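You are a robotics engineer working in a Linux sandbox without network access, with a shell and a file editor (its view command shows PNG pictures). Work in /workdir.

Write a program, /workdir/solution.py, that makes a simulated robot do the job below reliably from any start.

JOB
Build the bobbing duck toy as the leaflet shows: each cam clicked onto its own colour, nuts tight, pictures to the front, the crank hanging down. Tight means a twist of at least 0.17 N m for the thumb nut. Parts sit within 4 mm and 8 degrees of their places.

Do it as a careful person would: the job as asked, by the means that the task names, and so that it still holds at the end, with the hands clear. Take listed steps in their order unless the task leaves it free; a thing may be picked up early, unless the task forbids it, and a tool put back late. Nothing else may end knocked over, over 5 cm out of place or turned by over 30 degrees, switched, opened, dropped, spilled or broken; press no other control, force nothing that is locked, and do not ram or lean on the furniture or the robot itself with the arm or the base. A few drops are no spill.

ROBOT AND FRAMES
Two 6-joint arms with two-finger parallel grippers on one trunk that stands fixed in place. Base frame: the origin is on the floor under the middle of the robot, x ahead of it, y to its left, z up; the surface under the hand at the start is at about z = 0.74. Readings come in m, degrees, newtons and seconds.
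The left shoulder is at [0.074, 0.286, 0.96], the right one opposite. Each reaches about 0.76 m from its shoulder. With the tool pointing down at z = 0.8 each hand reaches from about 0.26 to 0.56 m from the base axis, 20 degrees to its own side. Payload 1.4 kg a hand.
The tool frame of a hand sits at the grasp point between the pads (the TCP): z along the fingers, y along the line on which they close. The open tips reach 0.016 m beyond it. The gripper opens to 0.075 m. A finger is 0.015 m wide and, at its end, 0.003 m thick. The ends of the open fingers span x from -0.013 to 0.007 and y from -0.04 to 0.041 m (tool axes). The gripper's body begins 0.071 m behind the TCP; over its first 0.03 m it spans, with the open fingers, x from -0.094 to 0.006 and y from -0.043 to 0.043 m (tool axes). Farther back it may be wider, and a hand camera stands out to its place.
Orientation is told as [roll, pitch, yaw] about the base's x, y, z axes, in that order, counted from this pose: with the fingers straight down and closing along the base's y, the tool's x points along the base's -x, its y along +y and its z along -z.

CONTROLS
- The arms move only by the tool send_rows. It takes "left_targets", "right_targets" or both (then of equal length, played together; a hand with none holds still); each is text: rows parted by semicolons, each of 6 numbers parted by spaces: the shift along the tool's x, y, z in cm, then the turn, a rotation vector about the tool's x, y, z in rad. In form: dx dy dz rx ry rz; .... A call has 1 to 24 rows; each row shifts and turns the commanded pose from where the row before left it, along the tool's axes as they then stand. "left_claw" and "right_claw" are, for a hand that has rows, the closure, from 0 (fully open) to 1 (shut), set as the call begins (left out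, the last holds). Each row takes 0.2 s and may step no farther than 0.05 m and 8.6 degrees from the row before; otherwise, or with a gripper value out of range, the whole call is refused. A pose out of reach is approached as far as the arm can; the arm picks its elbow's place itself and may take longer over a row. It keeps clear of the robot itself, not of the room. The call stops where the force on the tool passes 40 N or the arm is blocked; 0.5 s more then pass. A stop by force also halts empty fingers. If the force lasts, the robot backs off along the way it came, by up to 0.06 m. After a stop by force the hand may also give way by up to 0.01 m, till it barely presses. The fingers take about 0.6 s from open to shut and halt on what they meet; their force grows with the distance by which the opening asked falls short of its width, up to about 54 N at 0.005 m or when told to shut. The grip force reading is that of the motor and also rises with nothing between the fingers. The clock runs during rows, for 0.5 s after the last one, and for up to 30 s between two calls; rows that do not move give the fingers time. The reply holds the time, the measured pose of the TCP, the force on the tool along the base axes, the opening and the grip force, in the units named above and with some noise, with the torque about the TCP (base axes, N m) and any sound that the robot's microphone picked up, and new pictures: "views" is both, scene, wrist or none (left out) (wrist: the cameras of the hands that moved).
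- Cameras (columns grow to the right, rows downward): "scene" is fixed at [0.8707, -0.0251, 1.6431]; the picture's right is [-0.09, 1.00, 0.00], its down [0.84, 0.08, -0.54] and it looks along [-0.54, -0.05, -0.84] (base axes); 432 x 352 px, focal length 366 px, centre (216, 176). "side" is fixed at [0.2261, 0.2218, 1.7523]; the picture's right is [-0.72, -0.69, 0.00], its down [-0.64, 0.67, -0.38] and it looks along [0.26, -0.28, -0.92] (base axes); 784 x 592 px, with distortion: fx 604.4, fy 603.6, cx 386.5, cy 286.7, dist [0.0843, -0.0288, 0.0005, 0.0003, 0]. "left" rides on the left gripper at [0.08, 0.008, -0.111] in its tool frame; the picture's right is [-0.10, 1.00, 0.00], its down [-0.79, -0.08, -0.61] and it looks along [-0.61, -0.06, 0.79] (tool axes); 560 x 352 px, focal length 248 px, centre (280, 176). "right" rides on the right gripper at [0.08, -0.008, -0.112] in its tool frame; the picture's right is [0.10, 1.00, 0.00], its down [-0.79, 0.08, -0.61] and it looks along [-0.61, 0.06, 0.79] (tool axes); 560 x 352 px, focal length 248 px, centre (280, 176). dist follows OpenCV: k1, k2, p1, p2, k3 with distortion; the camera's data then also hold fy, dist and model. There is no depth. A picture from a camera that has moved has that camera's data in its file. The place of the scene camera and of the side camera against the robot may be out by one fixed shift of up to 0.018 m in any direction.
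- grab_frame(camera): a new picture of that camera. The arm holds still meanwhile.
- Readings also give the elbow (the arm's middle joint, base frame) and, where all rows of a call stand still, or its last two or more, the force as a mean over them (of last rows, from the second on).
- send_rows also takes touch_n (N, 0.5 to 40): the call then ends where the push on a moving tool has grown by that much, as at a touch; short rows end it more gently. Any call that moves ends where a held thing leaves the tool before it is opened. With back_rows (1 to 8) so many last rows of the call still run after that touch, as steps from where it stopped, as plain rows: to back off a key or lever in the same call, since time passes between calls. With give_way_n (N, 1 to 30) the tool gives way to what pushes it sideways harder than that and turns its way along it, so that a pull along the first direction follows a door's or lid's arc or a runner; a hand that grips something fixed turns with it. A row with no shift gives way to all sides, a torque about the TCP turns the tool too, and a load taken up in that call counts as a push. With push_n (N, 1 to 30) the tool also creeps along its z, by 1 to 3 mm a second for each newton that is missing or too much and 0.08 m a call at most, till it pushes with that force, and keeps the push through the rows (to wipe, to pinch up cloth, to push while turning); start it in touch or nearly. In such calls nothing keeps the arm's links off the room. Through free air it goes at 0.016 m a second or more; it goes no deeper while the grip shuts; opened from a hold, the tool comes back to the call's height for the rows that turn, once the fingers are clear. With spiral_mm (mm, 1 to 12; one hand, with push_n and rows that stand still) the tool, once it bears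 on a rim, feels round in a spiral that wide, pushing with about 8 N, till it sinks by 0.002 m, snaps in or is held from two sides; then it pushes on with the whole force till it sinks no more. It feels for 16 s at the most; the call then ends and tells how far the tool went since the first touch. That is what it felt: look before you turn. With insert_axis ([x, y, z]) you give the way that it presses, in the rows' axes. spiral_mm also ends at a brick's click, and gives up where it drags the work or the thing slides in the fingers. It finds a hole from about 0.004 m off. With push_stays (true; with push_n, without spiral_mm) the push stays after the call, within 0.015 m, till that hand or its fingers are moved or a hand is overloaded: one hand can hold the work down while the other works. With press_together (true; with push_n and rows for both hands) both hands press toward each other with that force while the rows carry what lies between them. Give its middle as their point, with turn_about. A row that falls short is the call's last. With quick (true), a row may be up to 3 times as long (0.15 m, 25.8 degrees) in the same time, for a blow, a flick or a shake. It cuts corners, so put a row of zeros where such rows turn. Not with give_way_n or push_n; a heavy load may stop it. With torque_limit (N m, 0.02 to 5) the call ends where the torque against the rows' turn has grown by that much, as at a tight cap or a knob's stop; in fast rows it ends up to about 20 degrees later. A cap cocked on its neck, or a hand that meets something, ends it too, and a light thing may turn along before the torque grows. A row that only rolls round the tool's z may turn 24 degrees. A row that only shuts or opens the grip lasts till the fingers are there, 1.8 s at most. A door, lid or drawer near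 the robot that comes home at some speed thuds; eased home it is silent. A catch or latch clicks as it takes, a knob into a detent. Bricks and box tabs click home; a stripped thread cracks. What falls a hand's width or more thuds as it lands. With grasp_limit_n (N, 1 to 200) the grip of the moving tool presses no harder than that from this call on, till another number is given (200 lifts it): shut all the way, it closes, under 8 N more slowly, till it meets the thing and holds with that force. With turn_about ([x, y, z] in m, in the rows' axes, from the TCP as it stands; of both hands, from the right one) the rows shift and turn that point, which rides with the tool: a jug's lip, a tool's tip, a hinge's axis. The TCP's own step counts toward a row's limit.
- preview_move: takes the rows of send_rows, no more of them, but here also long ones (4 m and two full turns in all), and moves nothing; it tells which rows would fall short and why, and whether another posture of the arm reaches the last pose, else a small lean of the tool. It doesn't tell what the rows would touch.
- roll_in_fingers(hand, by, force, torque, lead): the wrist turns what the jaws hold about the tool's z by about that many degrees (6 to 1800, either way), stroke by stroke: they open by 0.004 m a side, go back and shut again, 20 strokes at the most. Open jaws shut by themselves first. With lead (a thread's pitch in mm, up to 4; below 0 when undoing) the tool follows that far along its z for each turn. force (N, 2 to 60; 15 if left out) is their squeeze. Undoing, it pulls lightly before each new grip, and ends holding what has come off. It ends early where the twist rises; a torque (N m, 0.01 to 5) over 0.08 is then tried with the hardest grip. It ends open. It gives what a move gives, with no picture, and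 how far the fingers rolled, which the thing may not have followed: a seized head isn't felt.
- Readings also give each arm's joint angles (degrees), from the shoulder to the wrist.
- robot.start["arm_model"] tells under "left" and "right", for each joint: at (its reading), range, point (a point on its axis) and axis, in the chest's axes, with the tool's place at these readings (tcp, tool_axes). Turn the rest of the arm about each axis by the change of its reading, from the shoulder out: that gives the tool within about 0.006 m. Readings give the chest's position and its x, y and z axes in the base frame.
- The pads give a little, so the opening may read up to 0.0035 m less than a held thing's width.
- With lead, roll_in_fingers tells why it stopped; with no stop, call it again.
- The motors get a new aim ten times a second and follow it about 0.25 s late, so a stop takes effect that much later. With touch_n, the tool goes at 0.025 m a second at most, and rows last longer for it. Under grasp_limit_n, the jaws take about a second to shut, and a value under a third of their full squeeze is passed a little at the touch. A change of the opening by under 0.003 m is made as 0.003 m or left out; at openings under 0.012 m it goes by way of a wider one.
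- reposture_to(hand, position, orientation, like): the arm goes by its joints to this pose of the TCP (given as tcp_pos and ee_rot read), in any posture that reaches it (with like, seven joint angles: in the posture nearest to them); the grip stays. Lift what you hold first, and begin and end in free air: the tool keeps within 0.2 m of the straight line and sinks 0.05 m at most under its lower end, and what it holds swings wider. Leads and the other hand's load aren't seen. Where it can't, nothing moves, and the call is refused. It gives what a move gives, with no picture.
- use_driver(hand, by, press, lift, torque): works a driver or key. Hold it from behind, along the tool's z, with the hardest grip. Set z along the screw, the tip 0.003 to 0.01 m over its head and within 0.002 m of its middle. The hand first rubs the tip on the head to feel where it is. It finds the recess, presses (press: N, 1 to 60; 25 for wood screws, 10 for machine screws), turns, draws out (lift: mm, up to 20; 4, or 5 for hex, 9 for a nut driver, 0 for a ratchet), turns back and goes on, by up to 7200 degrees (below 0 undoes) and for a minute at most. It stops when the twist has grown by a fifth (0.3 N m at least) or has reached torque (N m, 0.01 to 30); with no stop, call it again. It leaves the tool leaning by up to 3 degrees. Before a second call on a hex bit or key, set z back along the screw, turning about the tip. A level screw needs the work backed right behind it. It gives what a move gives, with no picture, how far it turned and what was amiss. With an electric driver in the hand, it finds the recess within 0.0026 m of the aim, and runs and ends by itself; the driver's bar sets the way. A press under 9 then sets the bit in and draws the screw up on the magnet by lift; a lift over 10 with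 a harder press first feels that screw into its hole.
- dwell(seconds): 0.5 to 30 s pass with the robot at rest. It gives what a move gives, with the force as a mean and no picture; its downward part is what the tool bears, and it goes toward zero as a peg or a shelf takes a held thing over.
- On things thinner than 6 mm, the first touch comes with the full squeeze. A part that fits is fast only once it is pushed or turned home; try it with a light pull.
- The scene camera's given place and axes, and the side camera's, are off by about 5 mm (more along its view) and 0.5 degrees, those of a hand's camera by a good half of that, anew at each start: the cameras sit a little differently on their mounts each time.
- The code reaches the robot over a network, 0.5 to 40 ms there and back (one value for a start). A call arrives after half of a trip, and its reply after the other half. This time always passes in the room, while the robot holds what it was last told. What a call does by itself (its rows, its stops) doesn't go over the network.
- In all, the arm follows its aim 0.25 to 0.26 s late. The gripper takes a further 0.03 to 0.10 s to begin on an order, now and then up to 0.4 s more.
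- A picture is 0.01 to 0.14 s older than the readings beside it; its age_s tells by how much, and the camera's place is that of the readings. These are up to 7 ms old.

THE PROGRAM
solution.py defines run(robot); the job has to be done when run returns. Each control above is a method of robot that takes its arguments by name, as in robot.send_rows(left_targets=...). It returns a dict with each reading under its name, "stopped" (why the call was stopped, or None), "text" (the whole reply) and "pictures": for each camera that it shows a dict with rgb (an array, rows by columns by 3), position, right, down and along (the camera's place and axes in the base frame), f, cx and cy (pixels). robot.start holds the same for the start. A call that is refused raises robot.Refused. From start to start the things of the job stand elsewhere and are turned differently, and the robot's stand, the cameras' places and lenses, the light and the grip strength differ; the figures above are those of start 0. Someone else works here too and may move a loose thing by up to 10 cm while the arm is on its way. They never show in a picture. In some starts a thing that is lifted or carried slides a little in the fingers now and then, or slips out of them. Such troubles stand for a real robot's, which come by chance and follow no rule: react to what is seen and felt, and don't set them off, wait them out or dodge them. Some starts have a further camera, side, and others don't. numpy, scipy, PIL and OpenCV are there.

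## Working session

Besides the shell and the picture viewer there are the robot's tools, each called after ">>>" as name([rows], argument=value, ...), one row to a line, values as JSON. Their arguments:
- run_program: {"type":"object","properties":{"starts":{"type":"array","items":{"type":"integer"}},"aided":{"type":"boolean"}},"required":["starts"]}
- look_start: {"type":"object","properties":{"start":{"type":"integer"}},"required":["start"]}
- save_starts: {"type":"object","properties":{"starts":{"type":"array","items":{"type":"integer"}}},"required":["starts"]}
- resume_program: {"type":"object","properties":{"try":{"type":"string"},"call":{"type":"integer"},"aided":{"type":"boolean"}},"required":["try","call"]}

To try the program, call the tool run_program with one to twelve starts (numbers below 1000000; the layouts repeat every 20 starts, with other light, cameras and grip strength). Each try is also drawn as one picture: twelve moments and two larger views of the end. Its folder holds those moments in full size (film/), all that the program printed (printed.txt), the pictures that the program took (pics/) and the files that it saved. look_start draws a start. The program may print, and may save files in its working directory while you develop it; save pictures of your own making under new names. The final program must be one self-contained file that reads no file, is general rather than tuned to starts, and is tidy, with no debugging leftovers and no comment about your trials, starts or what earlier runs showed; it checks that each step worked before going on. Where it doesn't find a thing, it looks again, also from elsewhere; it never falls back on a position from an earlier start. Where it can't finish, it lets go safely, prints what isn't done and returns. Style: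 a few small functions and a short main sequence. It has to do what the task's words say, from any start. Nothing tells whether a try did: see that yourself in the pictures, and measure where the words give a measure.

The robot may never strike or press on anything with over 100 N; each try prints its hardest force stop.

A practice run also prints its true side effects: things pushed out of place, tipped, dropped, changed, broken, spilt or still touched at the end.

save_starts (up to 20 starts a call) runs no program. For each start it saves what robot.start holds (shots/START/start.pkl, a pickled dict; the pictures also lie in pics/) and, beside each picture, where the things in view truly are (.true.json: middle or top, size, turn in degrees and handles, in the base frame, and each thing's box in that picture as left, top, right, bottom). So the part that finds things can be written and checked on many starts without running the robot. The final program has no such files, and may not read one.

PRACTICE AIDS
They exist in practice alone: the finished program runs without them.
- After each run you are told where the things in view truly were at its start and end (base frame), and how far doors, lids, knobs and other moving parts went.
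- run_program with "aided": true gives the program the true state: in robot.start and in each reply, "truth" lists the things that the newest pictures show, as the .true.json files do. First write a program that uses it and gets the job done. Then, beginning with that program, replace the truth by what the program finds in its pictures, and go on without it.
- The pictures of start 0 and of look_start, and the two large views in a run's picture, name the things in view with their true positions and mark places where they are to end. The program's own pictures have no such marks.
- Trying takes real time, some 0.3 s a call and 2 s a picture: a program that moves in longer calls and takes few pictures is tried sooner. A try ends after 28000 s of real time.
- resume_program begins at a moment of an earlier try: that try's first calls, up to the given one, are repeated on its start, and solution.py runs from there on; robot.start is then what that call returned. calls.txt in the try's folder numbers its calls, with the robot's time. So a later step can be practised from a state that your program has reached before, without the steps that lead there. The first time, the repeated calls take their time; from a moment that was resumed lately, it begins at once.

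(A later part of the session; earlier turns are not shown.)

```bash
cd /workdir && cat src/45_hand* src/50_planning* src/32_fit*
```

```text
# --------------------------------------------------------------------- hands

FRICTION_BAND = np.radians([0.3, 0.62, 0.36, 0.24, 0.26, 0.24])
BACKLASH = np.radians([0.1, 0, 0, 0, 0.03, 0])
FLEX = np.array([0.05, 0.05, 0.05, 0.09, 0.09, 0.09])
STIFFNESS = 1000 * np.array([80, 80, 80, 10, 10, 10])
MOST_SAG = np.radians([0.15, 0.4, 0.35, 0.3, 0.25, 0.6])
STILL = np.radians(0.02)
JOINT_ERRORS = np.radians([0.4, 0.4, 0.5, 2.5, 1.5, 2.5])
SHOULDER_PLAY = np.radians([0, 1.2, 0, 0, 0, 0])


class Trouble(Exception):
    """A step did not work out."""


class Calibration:
    """A Kalman filter for the errors of both arms' joint readings, for how each arm stands, and for where the kit lies.

    An arm stands so that its errors cancel where the tool is held straight ahead of the shoulder.
    """

    def __init__(self):
        self.kit = pose((400, 0, MAT_HEIGHT))
        self.spots = {side: pose((430, 300 * SIDE[side], 1000)) for side in SIDE}
        self.columns = {"left": np.arange(12), "right": np.arange(12, 24)}
        self.offsets, self.footings, spreads = {}, {}, []
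        for side, spot in self.spots.items():
            jacobian = forward(side, joints_for(side, spot @ pose(rotation=POINTING_DOWN)))[1]
            tie = -np.r_[jacobian[:3], np.outer(Y, SHOULDER_PLAY > 0)]
            self.offsets[side], self.footings[side] = SHOULDER_PLAY, nudged(spot, tie @ SHOULDER_PLAY)
            root = np.r_[np.eye(6), tie] * JOINT_ERRORS
            spreads.append(root @ root.T + block_diag(np.zeros((6, 6)), covariance(1, 0.2)))
        self.spread = block_diag(*spreads, np.diag(np.square([40, 40, 2, np.radians(3)])))

    def frame(self, side):
        """The base frame as an arm has it, in the kit frame."""
        return inverse(self.kit) @ self.footings[side] @ inverse(self.spots[side])

    def tool(self, side, joints):
        return self.frame(side) @ forward(side, joints + self.offsets[side])[0]

    def joints(self, side, tool):
        return joints_for(side, inverse(self.frame(side)) @ tool) - self.offsets[side]

    def slopes(self, side, joints):
        """How the tool's pose, in its own axes, changes with each of the unknowns."""
        place, jacobian = forward(side, joints + self.offsets[side])
        slopes = np.zeros((6, len(self.spread)))
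        slopes[:, self.columns[side]] = np.c_[np.kron(np.eye(2), place[:3, :3].T) @ jacobian, lever(inverse(place) @ self.spots[side])]
        slopes[:, -4:] = -lever(inverse(self.frame(side) @ place))[:, [0, 1, 2, 5]]
        return slopes

    def tool_spread(self, side, joints):
        slopes = self.slopes(side, joints)
        return slopes @ self.spread @ slopes.T

    def moved(self, side, change):
        columns = self.columns[side][:6]
        self.spread[columns, columns] += np.radians(0.13) ** 2 * min(np.linalg.norm(change), 1) + np.radians(0.015) ** 2

    def update(self, side, joints, tool, doubt):
        spread = self.tool_spread(side, joints)
        gain = self.spread @ self.slopes(side, joints).T @ inverse(spread)
        step = gain @ difference(self.tool(side, joints), tool)
        self.spread = self.spread - gain @ (spread - doubt) @ gain.T
        self.kit = nudged(self.kit, np.r_[step[-4:-1], 0, 0, step[-1]])
        for name, columns in self.columns.items():
            self.offsets[name] = self.offsets[name] + step[columns[:6]]
            self.footings[name] = nudged(self.footings[name], step[columns[6:]])
        self.offsets[side] = self.offsets[side] + self.joints(side, tool) - joints


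def between(start, end, count):
    """Poses at even steps along the straight way from one pose to another."""
    step = difference(start, end)
    return [nudged(start, step * part) for part in np.arange(1, count + 1) / count]


class Hand:
    """One arm: it moves its tool through the kit frame, allowing for the friction of its joints."""

    def __init__(self, robot, side, calibration):
        self.robot, self.side, self.calibration = robot, side, calibration
        self.sag = np.zeros(6)
        self.held, self.grasp, self.first_grasp, self.held_width = None, None, None, 0.0
        self.heard, self.twist = "", 0.0
        self.joints = read_joints(side, robot.start)
        self.read(robot.start)
        picture = robot.start["pictures"][side]
        axes = Rotation.from_matrix(np.c_[picture["right"], picture["down"], picture["along"]]).as_matrix()
        self.mount = inverse(forward(side, self.joints)[0]) @ pose(np.multiply(picture["position"], 1000), axes)
        self.mount_spread = covariance(2.5, 0.2)
        self.take_up_command()

    def read(self, reply, aim=None):
        motors = read_joints(self.side, reply)
        if aim is not None:
            strain = aim - self.sag - motors
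            motors = motors - FLEX * (strain - strain.clip(-FRICTION_BAND, FRICTION_BAND))
        joints = np.clip(self.joints, motors - BACKLASH, motors + BACKLASH)
        self.calibration.moved(self.side, joints - self.joints)
        self.joints, self.width = joints, 1000 * reply[f"{self.side}_gripper_width"]
        self.reply = reply
        self.heard += "".join(line for line in reply["text"].splitlines() if line.startswith("heard"))
        if self.held:
            self.held.pose = self.tool() @ inverse(self.grasp)

    def tool(self):
        return self.calibration.tool(self.side, self.joints)

    def joints_at(self, tool):
        return self.calibration.joints(self.side, tool)

    def leeway(self, tool):
        """The degrees left to the nearest limit, of the joints as they read or as they truly stand."""
        joints = self.joints_at(tool)
        return np.minimum(joint_leeway(joints), joint_leeway(joints + self.calibration.offsets[self.side]) + 2)

    def allowed(self, tool, points):
        """Whether the robot, going by its own readings, sees points of the hand clear of its stand."""
        x, _, z = apply(forward(self.side, self.joints_at(tool) + self.sag)[0], points).T
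        return not ((x < SHELF_FRONT + 11) & (z < SHELF_TOP + 3)).any()

    def take_up_command(self):
        """Sets the commanded pose to the one that holds the arm where it is."""
        self.aim = self.joints + self.sag
        self.command = forward(self.side, self.aim)[0]
        angles = Rotation.from_matrix(self.command[:3, :3] @ POINTING_DOWN).as_euler("xyz", degrees=True)
        self.read(self.robot.reposture_to(hand=self.side, position=list(self.command[:3, 3] / 1000), orientation=list(angles)))

    def send(self, aims, **options):
        """Plays joint aims as rows; false if the robot stopped on the way."""
        length = 3 if options.get("quick") else 1
        aims = [part for a, b in zip([self.aim, *aims], aims)
                for part in np.linspace(a, b, int(row_share(self.side, a, b) / length) + 2)[1:]]
        for first in range(0, len(aims), 24):
            rows, command = rows_text(self.command, [forward(self.side, aim)[0] for aim in aims[first:first + 24]])
            reply = self.robot.send_rows(**{f"{self.side}_targets": rows}, **options)
            self.twist = reply[f"{self.side}_wrist_torque"][2]
            if reply["stopped"] or "out of reach" in reply["text"]:
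                self.read(reply)
                self.take_up_command()
                self.check_hold()
                return False
            self.aim, self.command = aims[:first + 24][-1], command
            self.read(reply, self.aim)
            self.check_hold()
        return True

    def check_hold(self):
        if self.held and self.width < 0.25 * self.held_width:
            part, self.held = self.held, None
            part.lose()
            raise Trouble(f"the {part.name} slipped out of the fingers")

    def lead(self, change, share=1.0):
        """How far ahead of the joints the aim has to be to keep them moving that way."""
        return self.sag + share * FRICTION_BAND * np.sign(change) * (np.abs(change) > STILL)

    def follow(self, path, weight=0.0, **options):
        """Moves through joint angles, bearing down with some newtons."""
        changes = np.diff([self.joints, *path], axis=0)
        aims = [(self.joints, self.lead(changes[0], 0.6))] if len(path) > 1 else []
        aims += [(joints, self.lead(change)) for joints, change in zip(path, changes)]
        return self.send([joints + lead + self.strain(joints, -weight * Z, PAD) for joints, lead in aims], **options)

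    def line(self, target, step=15.0, **options):
        shift, angle = np.linalg.norm(difference(self.tool(), target).reshape(2, 3), axis=1)
        count = int(max(shift / step, np.degrees(angle) / min(step, 6))) + 1
        return self.follow([self.joints_at(tool) for tool in between(self.tool(), target, count)], **options)

    def miss(self, target, tip):
        """How far the tool is from a target: at a point that it carries, and in degrees."""
        tool = self.tool()
        return apply(target, tip) - apply(tool, tip), np.degrees(rotvec(target[:3, :3] @ tool[:3, :3].T))

    def strain(self, joints, force, tip):
        """How far the aim has to lie beyond the joints for a point to push with a force."""
        place, jacobian = forward(self.side, joints + self.calibration.offsets[self.side])
        slopes = jacobian[:3] + np.cross(jacobian[3:].T, place[:3, :3] @ tip).T
        return slopes.T @ self.calibration.kit[:3, :3] @ force * (1 + FLEX) / STIFFNESS

    def push(self, target, force, tip, **options):
        """Aims at a target, and so far beyond it that a point would push there with a force."""
        aim = self.joints_at(target) + self.sag + self.strain(self.joints, force, tip)
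        return self.send(list(np.linspace(self.aim, aim, 4)[1:]), **options)

    def relax(self):
        self.send([self.joints + self.sag])

    def settle(self, target, tip=PAD, within=0.9, tries=6):
        """Closes in on a target in free air, and learns meanwhile how far the arm sags."""
        for _ in range(tries):
            shift, angles = self.miss(target, tip)
            if np.linalg.norm(shift * (1, 1, 0.5)) < within and np.linalg.norm(angles) < 0.6 * within:
                return True
            before, wanted = self.joints, self.joints_at(target)
            change = (wanted - before) * (np.abs(wanted - before) > 0.3 * FRICTION_BAND)
            self.follow([before + change])
            short = (before + change - self.joints).clip(-FRICTION_BAND, FRICTION_BAND) * (change != 0)
            self.sag = (self.sag + 0.35 * short).clip(-MOST_SAG, MOST_SAG)
        return False

    def cloud(self):
        """Points all over the gripper and what it holds."""
        points = gripper_cloud(round(self.width))
        return np.r_[points, apply(inverse(self.grasp), cloud_of(self.held.shape))] if self.held else points

    def set_opening(self, opening, **options):
        self.send([self.joints + self.sag] * 3, **{f"{self.side}_claw": float(np.clip(1 - opening / FULL_OPENING, 0, 1))}, **options)

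    def hold(self, part, planned):
        """Notes how a part sits between the shut fingers: as it was seen, but squared up and centred by the pads."""
        step = difference(planned @ pose(PAD), inverse(part.pose) @ self.tool() @ pose(PAD)) * (1, 0, 1, 0, 1, 0)
        self.held, self.grasp = part, nudged(planned @ pose(PAD), step) @ pose(-PAD)
        self.first_grasp, self.held_width = self.grasp, self.width

    def bodies(self):
        tool = self.tool()
        fingers = [Body(f"finger {self.side} {sign}", shape, tool @ pose(sign * self.width / 2 * Y)) for sign, shape in FINGERS.items()]
        return [Body(f"palm {self.side}", PALM, tool), *fingers]
# ------------------------------------------------------------------ planning

MAP_CORNER, MAP_SIZE = np.array([-400, -600]), (800, 1200)
MARGINS = (0, 1, 2, 3, 5, 7, 10, 14)
ROOMY = MARGINS[-1]
WAYS_OUT = [Z] + [turn(Z, heading) @ turn(Y, lean) @ Z for lean in (25, 50) for heading in range(0, 360, 45)]


@functools.lru_cache(maxsize=None)
def gripper_cloud(opening):
    fingers = [cloud_of(FINGERS[side]) + side * opening / 2 * Y for side in FINGERS]
    return np.concatenate(fingers + [PALM.cloud(7), WRIST.cloud(9)])


def upward_faces(bodies):
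    """The faces that look up, from the lowest to the highest: height, outline on the map and paint."""
    faces = []
    for body in bodies:
        corners = apply(body.pose, body.shape.corners)
        for i in np.flatnonzero(body.shape.normals @ body.pose[2, :3] > 0.05):
            loop = corners[body.shape.loops[i][0]]
            outline = np.round((loop[:, :2] - MAP_CORNER)[:, ::-1] * 16).astype(np.int32)
            faces.append((loop[:, 2].max(), outline, body.shape.paints[i]))
    return sorted(faces, key=lambda face: face[0])


class Relief:
    """The height of whatever stands on the table, to keep a hand that comes from above clear of it."""

    def __init__(self, bodies):
        heights = np.full(MAP_SIZE, TABLE_TOP, np.float32)
        for height, outline, _ in upward_faces(bodies):
            cv2.fillPoly(heights, [outline], float(height), shift=4)
        self.layers = {margin: cv2.dilate(heights, cv2.getStructuringElement(cv2.MORPH_ELLIPSE, (2 * margin + 1,) * 2))
                       + margin for margin in MARGINS}

    def free_spots(self):
        """The middles of the widest free patches of the mat."""
        x, y = np.indices(MAP_SIZE) + MAP_CORNER[:, None, None]
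        room = cv2.distanceTransform((self.layers[0] <= 0).astype(np.uint8), cv2.DIST_L2, 5)
        room *= (MAT_X[0] + 35 < x) & (x < MAT_X[1] - 35) & (MAT_Y[0] + 35 < y) & (y < MAT_Y[1] - 35)
        for _ in range(8):
            widest = room.argmax()
            yield x.flat[widest], y.flat[widest]
            room *= np.hypot(x - x.flat[widest], y - y.flat[widest]) > 80

    def cells(self, points):
        return np.ravel_multi_index(np.round(points[:, :2] - MAP_CORNER).astype(int).T, MAP_SIZE, mode="clip")

    def shortfall(self, points, margin):
        """How much higher the points would have to be to keep that margin."""
        return (self.layers[margin].take(self.cells(points)) - points[:, 2]).max()

    def clearance(self, points):
        if points[:, 2].min() < 0.6:
            return -1
        cells = self.cells(points)
        return max(itertools.takewhile(lambda margin: (self.layers[margin].take(cells) <= points[:, 2]).all(), MARGINS), default=-1)


def covariance(shifts, degrees):
    return np.diag(np.square(np.r_[np.broadcast_to(shifts, 3), np.radians(np.broadcast_to(degrees, 3))]))


def lever(pivot):
    """Turns a nudge of a pivot into one about the origin of the frame that the pivot stands in."""
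    matrix = np.kron(np.eye(2), pivot[:3, :3])
    matrix[:3, 3:] = np.cross(pivot[:3, 3], pivot[:3, :3].T).T
    return matrix


def about(pivot, spread):
    return lever(pivot) @ spread @ lever(pivot).T


def level(body, spread):
    """A spread that is given in the kit's axes, in those of a body."""
    return about(pose(rotation=body.pose[:3, :3].T), spread)


class Guess:
    """The uncertain pose of a body, with the things that move along with it."""

    def __init__(self, body, spread, riders=()):
        self.body, self.spread, self.movers = body, spread, [body, *riders]
        self.total, self.doubt = np.zeros(6), spread

    def state(self):
        return [mover.pose for mover in self.movers], self.total, self.doubt

    def restore(self, state):
        poses, self.total, self.doubt = state
        for mover, place in zip(self.movers, poses):
            mover.pose = place

    def nudge(self, step):
        change = nudged(self.body.pose, step) @ inverse(self.body.pose)
        for mover in self.movers:
            mover.pose = change @ mover.pose
        self.total = self.total + step

    def surprise(self):
        """How far the body has been moved, in standard deviations."""
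        return np.sqrt(self.total @ inverse(self.spread) @ self.total)

    def sense(self, body, photo):
        """One if a nudge moves the body before the camera, minus one if it moves the camera."""
        return (body in self.movers) - (photo in self.movers)

    def slopes(self, edges):
        return self.sense(edges.body, edges.photo) * edges.slopes(self.body.pose)


def rough_step(sets, guess, share, random, tries=1200):
    """The nudge that brings most edges onto a likely place, searched over a share of the spread."""
    root = np.linalg.cholesky(guess.spread) * share
    slopes = np.concatenate([guess.slopes(edges) for edges in sets]) @ root
    response = np.concatenate([edges.response for edges in sets])
    thinned = np.s_[::max(1, len(slopes) // 300)]
    slopes, merit = slopes[thinned], (response / (response + 20)).astype(np.float32)[thinned]
    rows, middle = np.arange(len(slopes)), merit.shape[1] // 2
    trials = np.r_[np.zeros((1, 6)), random.normal(size=(2 * tries, 6))]
    scale = inverse(np.linalg.cholesky(slopes.T @ slopes / len(slopes) + np.eye(6) * 4.0))
    for blur in (4.0, 3.0, 2.0, 1.2, 0.8):
        width = 2 * round(blur) + 1
        soft = cv2.blur(cv2.dilate(merit, np.ones((1, width))), (width, 1))
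        soft = np.pad(soft - soft.mean(1, keepdims=True), ((0, 0), (1, 1)))
        columns = np.round(trials @ slopes.T / Edges.STEP).astype(int) + middle + 1
        score = soft[rows, columns.clip(0, soft.shape[1] - 1)].mean(1) - 0.003 * (trials ** 2).sum(1)
        best = trials[np.argsort(-score)[:tries // 15]]
        trials = np.r_[best, np.repeat(best, 14, axis=0) + 0.5 * blur * random.normal(size=(14 * len(best), 6)) @ scale]
    return root @ best[0]


def fine_step(sets, guesses, widths):
    """Nudges all the guesses together onto the edges, and notes how sure each of them is then."""
    slopes = np.concatenate([np.hstack([guess.slopes(edges) for guess in guesses]) for edges in sets])
    offsets, belief = (np.concatenate(column) for column in zip(*(edges.peaks() for edges in sets)))
    prior = block_diag(*(inverse(guess.spread) for guess in guesses))
    expected = -np.concatenate([guess.total for guess in guesses])
    step = np.zeros(len(prior))
    for width in np.repeat(widths, 3):
        share = belief * np.exp(-0.5 * ((offsets - (slopes @ step)[:, None]) / width) ** 2)
        share *= belief / (share.sum(1, keepdims=True) + 0.15) / (2 * width) ** 2
        doubt = inverse((slopes.T * share.sum(1)) @ slopes + prior)
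        step = doubt @ (slopes.T @ (share * offsets).sum(1) + prior @ expected)
    for guess, first in zip(guesses, range(0, len(step), 6)):
        guess.nudge(step[first:first + 6])
        guess.doubt = doubt[first:first + 6, first:first + 6]


class View:
    """A photo, and a model of the room that is brought into line with it by the edges of its bodies."""

    def __init__(self, photo, bodies):
        self.photo, self.bodies, self.found = photo, bodies, {}
        self.random = np.random.default_rng(0)
        self.redraw()

    def redraw(self):
        self.drawing = Drawing(self.photo, self.bodies)

    def edges(self, bodies, reach):
        return [Edges(self.drawing, body, reach, 2.5 if isinstance(body, Part) else 4.0) for body in bodies]

    def share(self, *bodies):
        """The share of the bodies' edges that the photo bore out at their last fit; a bad one among them tells."""
        hits, counts = np.array([(self.found[body].sum(), len(self.found[body])) for body in bodies]).T
        weights = 150 / np.maximum(counts, 150)
        return min(hits @ weights / (counts @ weights + 5), ((hits + 20) / (counts + 20)).min() + 0.15)

    def roughly(self, guess, watched):
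        bodies = [body for body in watched if guess.sense(body, self.photo)]
        slopes = np.concatenate([guess.slopes(edges) for edges in self.edges(bodies, 1)])
        if len(slopes) < 12:
            return
        scatter = np.sqrt(np.percentile(((slopes @ guess.spread) * slopes).sum(1), 80))
        for share in (1.0, 0.4, 0.15):
            if scatter * share > 1.2:
                sets = self.edges(bodies, int(np.clip(3 * scatter * share, 7, 40)))
                if sum(len(edges.points) for edges in sets) >= 12:
                    guess.nudge(rough_step(sets, guess, share, self.random))
                    self.redraw()

    def attempt(self, guesses, watched):
        self.redraw()
        for guess in guesses:
            self.roughly(guess, watched)
        for reach, widths in ((5, (1.8, 1.1)), (3, (1.0, 0.6))):
            fine_step(self.edges(watched, reach), guesses, widths)
            self.redraw()
        self.found = self.found | {edges.body: edges.found() for edges in self.edges(watched, 3)}
        return self.share(*watched)

    def fit(self, guesses, watched, least, tries=1):
        """Keeps the best of some attempts if it bears out enough of the edges; else nothing is changed."""
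        before, best = [guess.state() for guess in guesses], None
        for _ in range(tries):
            share = self.attempt(guesses, watched)
            if best is None or share > best[0]:
                best = share, self.found, [guess.state() for guess in guesses]
            if best[0] > least + 0.12:
                break
            for guess, state in zip(guesses, best[2]):
                guess.restore(state)
                guess.nudge(self.random.multivariate_normal(np.zeros(6), 0.5 * guess.spread))
        share, self.found, after = best
        for guess, state in zip(guesses, after if share > least else before):
            guess.restore(state)
        self.redraw()
        return share > least
```

```bash
cd /workdir && cat src/30_vision* src/31_edges* src/35_search* && cat dev/hooks.py && cat dev/lib.py dev/lg.sh dev/sm.py dev/lk.py
```

```text
# -------------------------------------------------------------------- vision

WIDTH, HEIGHT = 560, 352
NEAR = 12.0
PAINTS = {"mat": (110, 150, 142), "wood": (235, 203, 133), "table": (216, 195, 150),
          "grass": (169, 230, 135), "pond": (129, 195, 238), "hole": (80, 60, 40),
          "steel": (170, 165, 150), "red": (194, 70, 58), "green": (83, 170, 88),
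          "blue": (61, 108, 175), "yellow": (240, 176, 52), "brass": (220, 172, 47),
          "teal": (52, 135, 148), "navy": (51, 85, 137), "leaf": (72, 130, 59),
          "olive": (117, 125, 42), "card": (188, 192, 172), "oak": (201, 165, 104),
          "finger": (55, 55, 58)}


class Photo:
    """A picture of a hand camera, with the camera's pose in the kit frame."""

    def __init__(self, picture, place):
        self.rgb = picture["rgb"].astype(np.float32)
        self.focal = picture["f"]
        self.centre = np.array([picture["cx"], picture["cy"]]) - 0.5
        self.pose = place

    def pixels(self, local):
        return local[..., :2] / local[..., 2:] * self.focal + self.centre

    def project(self, points):
        return self.pixels(apply(inverse(self.pose), points))

    def rays(self, pixels):
        flat = (np.asarray(pixels, float) - self.centre) / self.focal
        return np.concatenate([flat, np.ones_like(flat[..., :1])], axis=-1)

    def on_level(self, pixels, height):
        """Where the rays through the pixels meet a level plane."""
        rays = self.rays(pixels) @ self.pose[:3, :3].T
        return self.pose[:3, 3] + rays * (height - self.pose[2, 3]) / rays[..., 2:]

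    def colours(self, pixels):
        return cv2.remap(self.rgb, pixels.astype(np.float32), None, cv2.INTER_LINEAR,
                         borderMode=cv2.BORDER_REPLICATE)


def clipped(loop):
    """The part of a loop that lies in front of the camera."""
    if loop[:, 2].min() >= NEAR:
        return loop
    kept = []
    for a, b in zip(loop, np.roll(loop, -1, axis=0)):
        if a[2] >= NEAR:
            kept.append(a)
        if (a[2] >= NEAR) != (b[2] >= NEAR):
            kept.append(a + (b - a) * (NEAR - a[2]) / (b[2] - a[2]))
    return np.array(kept).reshape(-1, 3)


class Drawing:
    """What a photo should show: the face and the body at every pixel."""

    def __init__(self, photo, bodies):
        self.photo = photo
        self.nearness = np.zeros((HEIGHT, WIDTH), np.float32)
        self.face = np.zeros((HEIGHT, WIDTH), np.int32)
        planes, colours, names, paints = [np.zeros(3)], [PAINTS["table"]], [""], ["table"]
        for body in bodies:
            shape, local = body.shape, inverse(photo.pose) @ body.pose
            corners, normals = apply(local, shape.corners), shape.normals @ local[:3, :3].T
            offsets = (normals * corners[[loops[0][0] for loops in shape.loops]]).sum(1)
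            light = 0.62 + 0.38 * (shape.normals @ body.pose[2, :3]).clip(-0.3, 1)
            for i in np.flatnonzero(offsets < -1e-3):
                plane = normals[i] / offsets[i]
                if self.fill([clipped(corners[loop]) for loop in shape.loops[i]], plane, len(planes)):
                    planes.append(plane)
                    colours.append(np.multiply(PAINTS[shape.paints[i]], light[i]))
                    names.append(body.name)
                    paints.append(shape.paints[i])
        self.planes, self.colours = np.array(planes), np.array(colours, float)
        self.names, self.paints = np.array(names), np.array(paints)

    def fill(self, loops, plane, number):
        loops = [self.photo.pixels(loop) for loop in loops if len(loop) > 2]
        if not loops:
            return False
        left, top = np.maximum(np.floor(loops[0].min(0)), 0).astype(int)
        right, bottom = np.minimum(np.ceil(loops[0].max(0)) + 1, (WIDTH, HEIGHT)).astype(int)
        if right <= left or bottom <= top:
            return False
        inside = np.zeros((bottom - top, right - left), np.uint8)
        cv2.fillPoly(inside, [np.round((loop - (left, top)) * 16).astype(np.int32) for loop in loops], 1, shift=4)
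        u = (np.arange(left, right) - self.photo.centre[0]) / self.photo.focal
        v = (np.arange(top, bottom) - self.photo.centre[1]) / self.photo.focal
        nearness = np.minimum(plane[0] * u + (plane[1] * v + plane[2])[:, None], 1 / NEAR)
        window = np.s_[top:bottom, left:right]
        nearer = (inside > 0) & (nearness > self.nearness[window])
        self.nearness[window][nearer] = nearness[nearer]
        self.face[window][nearer] = number
        return True

    def face_at(self, pixels):
        u, v = np.moveaxis(np.round(pixels).astype(int), -1, 0)
        return self.face[v.clip(0, HEIGHT - 1), u.clip(0, WIDTH - 1)]

    def mask(self, *names):
        return np.isin(self.names, names)[self.face]
class Edges:
    """Points on the visible edges of a body, and how well the photo fits beside each."""

    STEP = 0.5

    def __init__(self, drawing, body, reach, spacing=4.0):
        self.photo, self.body = drawing.photo, body
        found = [outline_points(drawing, body, spacing)]
        found += [grid_points(drawing, 2 * spacing)] if body.name == "mat" and reach <= 6 else []
        self.points, self.across, self.contrast = (np.concatenate(column) for column in zip(*found))
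        self.pixels = self.photo.project(self.points)
        self.offsets = np.arange(-reach, reach + self.STEP / 2, self.STEP)
        self.response = self.responses() if len(self.points) else np.zeros((0, len(self.offsets)))

    def responses(self):
        """The strength of the expected step, or of a grid line, at each offset across an edge."""
        offsets = np.arange(-3, len(self.offsets) + 3) * self.STEP + self.offsets[0]
        spots = self.pixels[:, None] + offsets[:, None] * self.across[:, None]
        along = (self.across @ [[0, 1], [-1, 0]])[:, None]
        profile = np.mean([self.photo.colours(spots + k * along) for k in (-2, -1, 0, 1, 2)], axis=0)
        size = np.linalg.norm(self.contrast, axis=1)
        slope = (profile[:, 5:-1] + profile[:, 4:-2] - profile[:, 2:-4] - profile[:, 1:-5]) / 3
        signed = np.einsum("nlc,nc->nl", slope, self.contrast / np.maximum(size, 1e-9)[:, None])
        step = np.maximum(signed * (size[:, None] > 45), 0.5 * np.linalg.norm(slope, axis=2))
        grey = profile.mean(2)
        line = 1.5 * (2 * grey[:, 3:-3] - grey[:, :-6] - grey[:, 6:]) * (np.abs(grey[:, :-6] - grey[:, 6:]) < 10)
        return np.maximum(np.where(size[:, None] > 0, step, line), 0)

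    def peaks(self, count=3):
        """The best few offsets for each point, and how much each is to be believed."""
        before, middle, after = self.response[:, :-2], self.response[:, 1:-1], self.response[:, 2:]
        height = np.where((middle > before) & (middle >= after), middle, 0)
        best = np.argsort(-height, axis=1)[:, :count]
        before, middle, after, height = (np.take_along_axis(a, best, 1) for a in (before, middle, after, height))
        fraction = 0.5 * (before - after) / np.minimum(before - 2 * middle + after, -1e-6)
        belief = height ** 2 / (height ** 2 + 10 ** 2) * (height / np.maximum(height[:, :1], 1e-6)) ** 0.5
        return self.offsets[best + 1] + self.STEP * fraction.clip(-1, 1), belief

    def found(self):
        """Which of the points lie on an edge in the photo."""
        offsets, belief = self.peaks()
        return ((np.abs(offsets) < 1.2) & (belief > 0.2)).any(1)

    def slopes(self, pivot):
        """How far each point moves across its edge for a nudge of the pivot."""
        local = apply(inverse(self.photo.pose), self.points)
        pull = np.c_[self.across, -(self.across * local[:, :2]).sum(1) / local[:, 2]]
        pull = (pull * self.photo.focal / local[:, 2:]) @ self.photo.pose[:3, :3].T @ pivot[:3, :3]
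        return np.c_[pull, np.cross(apply(inverse(pivot), self.points), pull)]


def spaced_points(photo, starts, ends, spacing):
    """Points along segments, evenly spaced in the photo, with the direction across them."""
    to_camera = inverse(photo.pose)
    a, b = apply(to_camera, starts), apply(to_camera, ends)
    low, high = np.zeros(len(a)), np.ones(len(a))
    side, rise = (np.array([WIDTH, HEIGHT]) / 2 - 4) / photo.focal
    for plane, least in (((1, 0, side), 0), ((-1, 0, side), 0), ((0, 1, rise), 0), ((0, -1, rise), 0), (Z, 2 * NEAR)):
        first, second = a @ plane - least, b @ plane - least
        crossing = first / np.where(first == second, 1e-9, first - second)
        low = np.where(first < 0, np.maximum(low, np.where(second < 0, 1, crossing)), low)
        high = np.where(second < 0, np.minimum(high, crossing), high)
    seen = low < high
    a, b = (a + (b - a) * low[:, None])[seen], (a + (b - a) * high[:, None])[seen]
    span = photo.pixels(b) - photo.pixels(a)
    length = np.linalg.norm(span, axis=1)
    counts = np.where(length > 1.5, np.maximum(np.floor(length / spacing - 0.3), 1), 0).astype(int)
    index = np.repeat(np.arange(len(a)), counts)
    part = ((np.arange(len(index)) - np.repeat(np.cumsum(counts) - counts, counts) + 1) / (counts[index] + 1))[:, None]
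    near, far = (1 - part) / a[index, 2:], part / b[index, 2:]
    return (a[index] * near + b[index] * far) / (near + far), (span[index] / length[index, None]) @ [[0, 1], [-1, 0]]


def outline_points(drawing, body, spacing):
    """The visible creases and silhouettes of a body, with the step in colour across them."""
    photo, name, shape, place = drawing.photo, body.name, body.shape, body.pose
    corners, normals = apply(place, shape.corners), shape.normals @ place[:3, :3].T
    start, end, one, other = shape.edges.T
    sight = corners[start] - photo.pose[:3, 3]
    front, back = (sight * normals[one]).sum(1) < 0, (sight * normals[other]).sum(1) < 0
    crease = (normals[one] * normals[other]).sum(1) < 0.8
    drawn = (front != back) | (front & crease)
    local, across = spaced_points(photo, corners[start[drawn]], corners[end[drawn]], spacing)
    pixels = photo.pixels(local)
    sides = [drawing.face_at(pixels + sign * 1.6 * across) for sign in (-1, 1)]
    gaps = np.array([((drawing.planes[side] * local).sum(1) - 1) * local[:, 2] for side in sides])
    own = np.array([drawing.names[side] == name for side in sides])
    contrast = drawing.colours[sides[1]] - drawing.colours[sides[0]]
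    keep = (gaps < np.where(own, 3.0, 0.6)).all(0) & (own & (np.abs(gaps) < 3)).any(0)
    keep &= np.linalg.norm(contrast, axis=1) > 8
    for sign in (-1, 1):
        keep &= (drawing.paints[drawing.face_at(pixels + sign * 4 * across)] != "finger") | name.startswith("finger")
    return apply(photo.pose, local[keep]), across[keep], contrast[keep]


def grid_points(drawing, spacing):
    """The points of the mat's grid lines that lie open and near enough to be seen."""
    photo = drawing.photo
    local, across = spaced_points(photo, *GRID_LINES, spacing)
    pixels = photo.pixels(local)
    points = apply(photo.pose, local)
    keep = np.linalg.norm(photo.on_level(pixels + across, 0) - points, axis=1) < 2.2
    for k in (-5, 0, 5):
        keep &= drawing.paints[drawing.face_at(pixels + k * across)] == "mat"
    return points[keep], across[keep], np.zeros((keep.sum(), 3))
# -------------------------------------------------------------------- search

TABLE_X, TABLE_Y = (-215, 215), (-500, 500)


def tint(rgb):
    """Redness, brightness and blueness."""
    red, green, blue = np.moveaxis(np.asarray(rgb, np.float32), -1, 0)
    level = (red + green + blue) / 3 + 30
    return np.stack([(red - green) / level, 0.2 * np.log(level), 0.75 * (blue - (red + green) / 2) / level], axis=-1)


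@functools.lru_cache(maxsize=None)
def shades(*paints):
    """The tints that paints show from shadow to glare."""
    return cKDTree([tint(np.minimum(np.multiply(PAINTS[paint], light) + glare, 255)) for paint in paints
                    for light in np.geomspace(0.35 if paint in ("mat", "table") else 0.12, 2, 30)
                    for glare in ((0, 30, 60, 100, 150) if paint == "brass" else (0, 20))])


def colouring(shape):
    return shades(*sorted(set(shape.paints) - {"hole"}))


def photo_tints(drawing):
    """The tint of each pixel, less the colour cast that the mat shows."""
    tints = tint(cv2.GaussianBlur(drawing.photo.rgb, None, 0.8))
    mat = (drawing.paints == "mat")[drawing.face]
    return tints - (np.median(tints[mat], axis=0) - tint(PAINTS["mat"])) * (1, 0, 1) if mat.sum() > 3000 else tints


def likeness(drawing, body):
    """The share of a body's pixels that have one of its paints."""
    inside = cv2.erode(drawing.mask(body.name).astype(np.uint8), np.ones((3, 3))) > 0
    return (colouring(body.shape).query(photo_tints(drawing)[inside])[0] < 0.14).sum() / (inside.sum() + 1)


def unexplained(drawing, shape, wanted):
    """The wanted pixels that the drawing does not explain, and those of them that have one of a shape's paints."""
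    tints, odd = photo_tints(drawing), np.zeros((HEIGHT, WIDTH))
    for paint in set(drawing.paints):
        mask = (drawing.paints == paint)[drawing.face] & wanted
        odd[mask] = shades(paint).query(tints[mask])[0]
    mask = cv2.morphologyEx((odd > 0.11).astype(np.uint8), cv2.MORPH_OPEN, np.ones((4, 4))) > 0
    own = np.zeros_like(mask)
    own[mask] = colouring(shape).query(tints[mask])[0] < 0.11
    return mask, own


@functools.lru_cache(maxsize=None)
def resting_poses(shape):
    """The ways in which a shape can lie on a level top, with its middle over the origin."""
    poses, points = [], cloud_of(shape)
    for rotation in [np.eye(3), turn(X, 180)] + [turn(axis, sign * 90) for axis in (X, Y) for sign in (1, -1)]:
        turned = points @ rotation.T
        middle, lowest = turned.mean(0), turned[:, 2].min()
        feet = turned[turned[:, 2] < lowest + 0.005 * np.linalg.norm(np.ptp(points, axis=0)), :2] - middle[:2]
        if min(feet.max(0).min(), -feet.min(0).max()) > 0.11 * (middle[2] - lowest):
            poses.append(pose(-np.r_[middle[:2], lowest], rotation))
    return poses


def settled(shape, place):
    """The pose in which a shape comes to rest when it is let go on the mat."""
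    rest = max(resting_poses(shape), key=lambda rest: rest[2, :3] @ place[2, :3])
    swing = Rotation.align_vectors([Z], [place[:3, :3] @ rest[2, :3]])[0].as_matrix()
    middle = cloud_of(shape).mean(0)
    return pose((*apply(place, middle)[:2], apply(rest, middle)[2]), swing @ place[:3, :3]) @ pose(-middle)


def silhouette(photo, shape, place, scale):
    """The shape's outline in a scaled photo, as a small picture with a border, and where its corner lies."""
    pixels = photo.project(apply(place, shape.corners)).clip(-WIDTH, 2 * WIDTH) * scale
    corner = np.floor(pixels.min(0)).astype(int) - 3
    picture = np.zeros(np.ceil(pixels.max(0) - corner + 4).astype(int)[::-1], np.uint8)
    spots = np.round((pixels - corner) * 16).astype(np.int32)
    for loops in shape.loops:
        cv2.fillPoly(picture, [spots[loop] for loop in loops], 1, shift=4)
    return picture, corner
< truncated lines 288-326 >
....pose), ground)[2]
        on_table = TABLE_X[0] < ground[0] < TABLE_X[1] and TABLE_Y[0] < ground[1] < TABLE_Y[1] and distance > 0
        if on_table and box[4] * (distance / photo.focal) ** 2 > 0.35 * smallest:
            matches = []
            for level in {round(ground[2]), 0} if ground[2] > 1 else {round(ground[2])}:
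                matches += match_blob(drawing, shape, evidence, box[:4], level)
            yield distinct(shape, sorted(matches, key=lambda match: -match[0]))


def distinct(shape, matches, count=4):
    """The best few poses that differ in where they put the shape's surface."""
    kept, trees = [], []
    for score, place in matches[:40]:
        points = apply(place, cloud_of(shape))
        if score > 0.6 * matches[0][0] > 0 and len(kept) < count and all(tree.query(points)[0].max() > 4 for tree in trees):
            kept.append((score, place))
            trees.append(cKDTree(points))
    return kept
# ---- development harness (not part of the final program)
import sys, os, time, pickle, traceback
np.set_printoptions(precision=2, suppress=True, linewidth=200)
_LOG = None; _N = [0]; _T0 = time.time(); _BENCH = [None]; _CALLS = [0]; _NOW = [0.0]
def log(*a):
    print('[%d %.0f]' % (_CALLS[0], _NOW[0]), *a, file=_LOG, flush=True)
def p6(m): return '(%.1f %.1f %.1f | %.1f %.1f %.1f)' % (*m[:3, 3], *np.degrees(rotvec(m)))
def d6(a, b):
    r = b[:3, :3] @ a[:3, :3].T
    return '(%.1f %.1f %.1f | %.1f %.1f %.1f)' % (*(b[:3, 3] - a[:3, 3]), *np.degrees(rotvec(r)))
def _save(view):
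    d = view.record; d.update(after={b.name: b.pose for b in view.bodies if b.pose is not None and not b.name.startswith(('finger', 'palm'))}, camera_after=view.photo.pose)
    os.makedirs('look', exist_ok=True); pickle.dump(d, open('look/%03d.pkl' % d['n'], 'wb'))
_orient = Bench.orient
def _logged_orient(self, hand, photo, lost=False):
    before = hand.tool(); base = self.base.pose; t = time.process_time(); _N[0] += 1; n = _N[0]
    record = dict(n=n, f=photo.focal, call=_CALLS[0], kit=self.calibration.kit, rgb=photo.rgb.astype(np.uint8), camera=photo.pose, side=hand.side, width=hand.width, mount=hand.mount, joints=hand.joints,
                  poses={b.name: b.pose for b in self.bodies()}, held=hand.held and hand.held.name, grasp=hand.first_grasp, spread=self.calibration.tool_spread(hand.side, hand.joints), mounted=[p.name for p in self.mounted()], subjects=[])
    try: view = _orient(self, hand, photo, lost)
    except Trouble:
        os.makedirs('look', exist_ok=True); pickle.dump(dict(record, after=record['poses'], camera_after=photo.pose), open('look/%03d.pkl' % n, 'wb')); log('LOOK', n, 'BAD'); raise
    view.record = record; _save(view); moved = np.abs(difference(base, self.base.pose) * (1, 1, 1, 57, 57, 57)).max() > 0.5
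    log('LOOK', n, hand.side[0], d6(before, hand.tool()), ' '.join('%.2f/%d' % (view.found[b].sum() / max(1, len(view.found[b])), len(view.found[b])) for b in (self.mat, self.racks, self.base)), 'base' + d6(base, self.base.pose) if moved else '', '%.1fs' % (time.process_time() - t) if time.process_time() - t > 1 else '')
    return view
Bench.orient = _logged_orient
_vfit = View.fit
def _logged_vfit(self, guesses, watched, least, tries=1):
    b = watched[0]; before = b.pose; ok = _vfit(self, guesses, watched, least, tries)
    if hasattr(self, 'record'):
        if not _QUIET[0]: log('   fit', b.name, 'ok' if ok else 'NO', '%.2f/%d' % (self.share(b), len(self.found[b])), d6(before, b.pose), 's%.0f' % guesses[0].surprise())
        self.record['subjects'].append((b.name,)); _save(self)
    return ok
View.fit = _logged_vfit
_QUIET = [False]; _search = Bench.search
def _logged_search(self, view, part):
    _QUIET[0] = True; t = time.process_time(); ok = _search(self, view, part); _QUIET[0] = False; _save(view)
    log('   search', part.name, p6(part.pose) if ok else 'none', '%.1fs' % (time.process_time() - t)); return ok
Bench.search = _logged_search
_REC = []
_send = Hand.send
def _logged_send(self, aims, **options):
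    before = self.joints; ok = _send(self, aims, **options); r = self.reply; s = self.side
    _REC.append(dict(call=_CALLS[0], side=s, aims=np.array(aims), before=before, joints=self.joints, force=r[s + '_ft_force'], mean=r.get(s + '_mean force'), torque=r[s + '_wrist_torque'], width=self.width, grip=r[s + '_finger_force'], ok=ok, held=self.held and self.held.name, tool=self.tool(), options=options))
    return ok
Hand.send = _logged_send
def snap(name, hand, bench=None):
    hand.send([hand.aim], views='wrist'); p = hand.reply['pictures'][hand.side]
    pickle.dump(dict(picture=p, camera=hand.tool() @ hand.mount, tool=hand.tool(), width=hand.width, grasp=hand.grasp), open(name + '.pkl', 'wb')); cv2.imwrite(name + '.png', p['rgb'][..., ::-1])
class _Robot:
    def __init__(self, robot): self._r = robot; self.start = robot.start
    def __getattr__(self, name):
        f = getattr(self._r, name)
        if not callable(f) or isinstance(f, type): return f
        def call(*a, **k):
            r = f(*a, **k); _CALLS[0] += 1; _NOW[0] = r.get('time', _NOW[0])
            if 'out of reach' in r.get('text', ''): log('SHORT', [l for l in r['text'].split('\n') if 'out of reach' in l])
            if r.get('stopped'): log('STOPPED', name, r['stopped'])
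            extra = [l for l in r.get('text', '').split('\n') if any(w in l.lower() for w in ('sound', 'heard', 'click', 'thud', 'crack'))]
            if extra: log('SOUND', extra)
            return r
        return call
def checkpoint(bench, tag):
    robots = [h.robot for h in bench.hands]; replies = [h.reply for h in bench.hands]
    for h in bench.hands: h.robot = None; h.reply = {k: v for k, v in h.reply.items() if k != 'pictures'}
    state = dict(cal=bench.calibration.__dict__, hands=[{k: (v.name if isinstance(v, Body) else v) for k, v in h.__dict__.items() if k != 'calibration'} for h in bench.hands],
                 bodies={b.name: {k: v for k, v in b.__dict__.items() if k not in ('shape', 'parent', 'goal', 'grips', 'depth', 'symmetries', 'rack', 'makeshift')} for b in [bench.base] + bench.parts}, calls=_CALLS[0], n=_N[0])
    os.makedirs('ck', exist_ok=True); pickle.dump(state, open('ck/%d.pkl' % _CALLS[0], 'wb'))
    for h, r, y in zip(bench.hands, robots, replies): h.robot = r; h.reply = y
    log('CHECKPOINT', tag, 'call', _CALLS[0])
def restore(robot, path):
    state = pickle.load(open(path, 'rb')); init = Hand.__init__
    Hand.__init__ = lambda self, robot, side, calibration: setattr(self, 'calibration', calibration)
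    bench = Bench(robot); Hand.__init__ = init
    bench.calibration.__dict__.update(state['cal']); named = {b.name: b for b in [bench.base] + bench.parts}
    for name, d in state['bodies'].items():
        d = dict(d); d.pop('goal', None); named[name].__dict__.update(d)
    for h, d in zip(bench.hands, state['hands']):
        h.heard = ''; h.__dict__.update(d); h.robot = robot; h.held = named.get(h.held)
    _CALLS[0] = state['calls']; _N[0] = state['n']
    return bench
def part(bench, name): return next(p for p in bench.parts if p.name == name)
_main = globals().get('run')
def run(robot):
    global _LOG
    _LOG = open('log.txt', 'w')
    try: (globals().get('experiment') or _main)(_Robot(robot))
    except Exception:
        log(traceback.format_exc()); print(traceback.format_exc()[-160:])
    pickle.dump(_REC, open('sends.pkl', 'wb'))
    log('END real %.0f cpu %.0f' % (time.time() - _T0, time.process_time()))
def _where(hand, place):
    P = inverse(place.pose()) @ hand.held.pose; return p6(P)
def _wrap(name, before=None, after=None):
    f = globals()[name]
    def g(*a, **k):
        if before: log(name, before(*a, **k))
        r = f(*a, **k)
        if after: log(name, '->', after(r, *a, **k))
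        return r
    globals()[name] = g
_wrap('take', lambda b, p, pl: '%s %s w%.0f lean %.0f leeway %.0f' % (p.name, pl.hand.side, pl.width, np.degrees(np.arccos(-(p.pose @ pl.approach)[2, 2].clip(-1, 1))), pl.hand.leeway(p.pose @ pl.approach)),
      lambda r, b, p, pl: 'width %.1f/%.1f grasp off %s' % (pl.hand.held_width, pl.hand.width, p6(inverse(pl.grasp) @ pl.hand.grasp)))
_wrap('slide_in', lambda h, pl, aside: '%s from %s' % (np.round(aside, 1), _where(h, pl)), lambda r, h, pl, aside: '%s %s' % (r, _where(h, pl)))
_press = press
def press(hand, place, force, *a):
    before = _where(hand, place); r = _press(hand, place, force, *a); log('   press', force, a, before, '->', _where(hand, place), hand.reply[hand.side + '_ft_force']); return r
_find_turn = Bench.find_turn
def _logged_find_turn(self, view, shaft):
    a = _find_turn(self, view, shaft); log('   turn %.1f' % a); return a
Bench.find_turn = _logged_find_turn
_wrap('hook_on', lambda b, h, seat, pl, aside: '%s tilt %.0f from %s' % (np.round(aside, 1), np.degrees(rotvec(inverse(pl.body.pose) @ seat.body.pose)[1]), _where(h, seat)), lambda r, b, h, seat, pl, aside: '%s %s' % (r, _where(h, pl if r else seat)))
_carry = carry
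def carry(bench, p):
    _BENCH[0] = bench
    checkpoint(bench, 'carry ' + p.name)
    try: _carry(bench, p)
    except Trouble as t: log('TROUBLE', t); raise
    except Exception: log('ERROR', traceback.format_exc()); raise
    log('DONE' if p.mounted else 'NOT HOME', p.name, 'lost' if p.pose is None else p6(inverse(bench.base.pose @ p.goal) @ p.pose))
_stroke = stroke
def stroke(b, h, nut, headings):
    n = len(_REC); r = _stroke(b, h, nut, headings)
    log('stroke', h.side[0], r, 'turned', nut.turned, 'w %.1f' % h.width, ' '.join('%.2f' % x['torque'][2] for x in _REC[n:])); return r
_tighten = tighten
def tighten(bench, p):
    checkpoint(bench, 'tighten ' + p.name)
    try: _tighten(bench, p)
    except Trouble as t: log('TROUBLE', t); raise
    except Exception: log('ERROR', traceback.format_exc()); raise
_wrap('hang_crank', lambda b, s: '', lambda r, b, s: 'angle %.1f base %s' % (b.shaft_angle(s), p6(b.base.pose)))
_wrap('put', lambda b, h, pl: '%s -> %s %s' % (h.held.name, pl.body.name, p6(pl.offset)))
def print(*a, **k):
    import builtins
    if 'file' in k: return builtins.print(*a, **k)
    log('PRINT', *a)
    if not str(a[0]).startswith('Trying'): builtins.print(*a)
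import glob,sys,pickle,time
sys.path.insert(0,'/workdir/dev')
def load(upto='99'):
    g={}
    for f in sorted(glob.glob('/workdir/src/*.py')):
        if f.split('/')[-1][:2]<=upto: exec(compile(open(f).read(),f,'exec'),g)
    return g
def bench_at(G,run,call):
    """the bench of a checkpoint, with no robot"""
    r,_,s=str(run).partition(':'); d=sorted(glob.glob('/workdir/runs/%03d_start%s'%(int(r),s or '*')))[0]
    state=pickle.load(open('%s/ck/%d.pkl'%(d,call),'rb')); Hand=G['Hand']; init=Hand.__init__
    Hand.__init__=lambda self,robot,side,calibration: setattr(self,'calibration',calibration)
    b=G['Bench'](None); Hand.__init__=init
    b.calibration.__dict__.update(state['cal']); named={x.name:x for x in [b.base]+b.parts}
    for name,v in state['bodies'].items():
        if name in named: named[name].__dict__.update(v)
    for h,v in zip(b.hands,state['hands']): h.__dict__.update(v); h.held=named.get(h.held)
    return b,named
#!/bin/bash
# lg.sh RUN START FROM TO [exclude-regex]
awk -F'[][ ]' -v a=$3 -v b=$4 '$2>=a && $2<=b' /workdir/runs/$(printf %03d $1)_start$2/log.txt | grep -v "${5:-CHECKPOINT\|PRINT}" | sed 's/-0\.0\b/0/g; s/\b0\.0\b/0/g; s/  */ /g' | cut -c1-${W:-150}
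"""sm.py RUN [starts]: compact summary"""
import sys,glob,re
for d in sorted(glob.glob('/workdir/runs/%03d_start*'%int(sys.argv[1])),key=lambda d:int(d.split('start')[1])):
    if len(sys.argv)>2 and d.split('start')[1] not in sys.argv[2:]: continue
    out=[];pecks=0;last=None;n=0
    for l in open(d+'/log.txt'):
        m=re.match(r'\[(\d+) (\d+)\] (.*)',l)
        if not m: continue
        c,t,x=m.groups()
        if x.startswith('hook_on [') or x.startswith('slide_in [') and 'cam' not in cur.split()[-1:]: pecks+=1
        if x.startswith('CHECKPOINT'): cur=x.split(' call')[0]
        s=None
        if x.startswith('DONE'): s=''.join(w[:4] if i else w[0] for i,w in enumerate(x[5:].split(' (')[0].replace("cam's ",'').split()))+'%d'%pecks; pecks=0
        elif x.startswith('NOT HOME'): s='\n  [%s] %s p%d'%(c,x,pecks); pecks=0
        elif x.startswith(('TROUBLE','ERROR')): s='\n  [%s] %s p%d'%(c,x.replace('TROUBLE ','!'),pecks); pecks=0
        elif x.startswith('END'): s='\n  t=%s %s'%(t,x)
        elif x.startswith('SOUND') and 'snap' not in x: s='<%s>'%x[15:-2]
        elif x.startswith('STOPPED'): s='<stop@%s>'%c
        if s and s.split('] ')[-1]==last and s.startswith('\n'): out.append('+')
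        elif s: out.append(s); last=s.split('] ')[-1]
    print('==',d.split('/')[-1],*out)
"""lk.py RUN N [x0 y0 x1 y1 scale] : zoom of a look with the fitted model's edge points"""
from lib import *; from view import *; import glob
G=load(); globals().update(G)
np.set_printoptions(precision=2,suppress=True,linewidth=200)
def rdir(run):
    r,_,s=str(run).partition(':'); return sorted(glob.glob('/workdir/runs/%03d_start%s'%(int(r),s or '*')))[0]
def rd(run,n): return pickle.load(open(rdir(run)+'/look/%03d.pkl'%n,'rb'))
def world(d,key='after'):
    base=Body('base',base_shape()); B={p.name:p for p in kit_parts(base)}
    B['mat']=Body('mat',Shape().box(np.mean(MAT_X),0,np.ptp(MAT_X),np.ptp(MAT_Y),-3,0,'mat')); B['racks']=Body('racks',racks_shape()); B['base']=base
    for k,b in B.items(): b.pose=d[key].get(k)
    B={k:b for k,b in B.items() if b.pose is not None}
    ph=Photo(dict(rgb=d['rgb'],f=d.get('f',248.),cx=280,cy=176),d['camera_after' if key=='after' else 'camera']); tool=ph.pose@inverse(d['mount'])
    B['palm']=Body('palm',PALM,tool)
    for s,sh in FINGERS.items(): B['finger %d'%s]=Body('finger %d'%s,sh,tool@pose(s*d['width']/2*Y))
    return ph,B
def show(ph,B,box,s,names=None,gamma=1,dots=True):
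    im=zoom(ph.rgb,*box,s,0,gamma)
    if dots:
        D=Drawing(ph,list(B.values()))
        for k,b in B.items():
            if names and k not in names or k in('mat','palm'): continue
            e=Edges(D,b,3,2.5)
            if len(e.points):
                for p,ok in zip(e.pixels,e.found()): cv2.circle(im,tuple(int(v) for v in np.round(((p+.5-box[:2])*s-.5)*8)),8,(255,0,255) if ok else (0,0,255),-1,cv2.LINE_AA,3)
    return im
def box_of(ph,body,pad=12):
    p=ph.project(apply(body.pose,body.shape.corners)); lo=np.maximum(p.min(0)-pad,0); hi=np.minimum(p.max(0)+pad,(560,352)); return tuple(int(v) for v in (*lo,*hi))
if __name__=='__main__':
    ims=[]
    for a in sys.argv[2].split(','):
        d=rd(sys.argv[1],int(a)); ph,B=world(d)
        if len(sys.argv)>5: box=tuple(map(int,sys.argv[3:7])); s=float(sys.argv[7])
        else: box=box_of(ph,B[sys.argv[3] if len(sys.argv)>3 else d['subjects'][0][0]],16); s=min(500/(box[2]-box[0]),500/(box[3]-box[1]))
        ims+=[show(ph,B,box,s)] if ',' in sys.argv[2] else [show(ph,B,box,s,dots=False),show(ph,B,box,s)]
    cv2.imwrite('/workdir/tmp/a.png',grid(ims,min(len(ims),3)))
```

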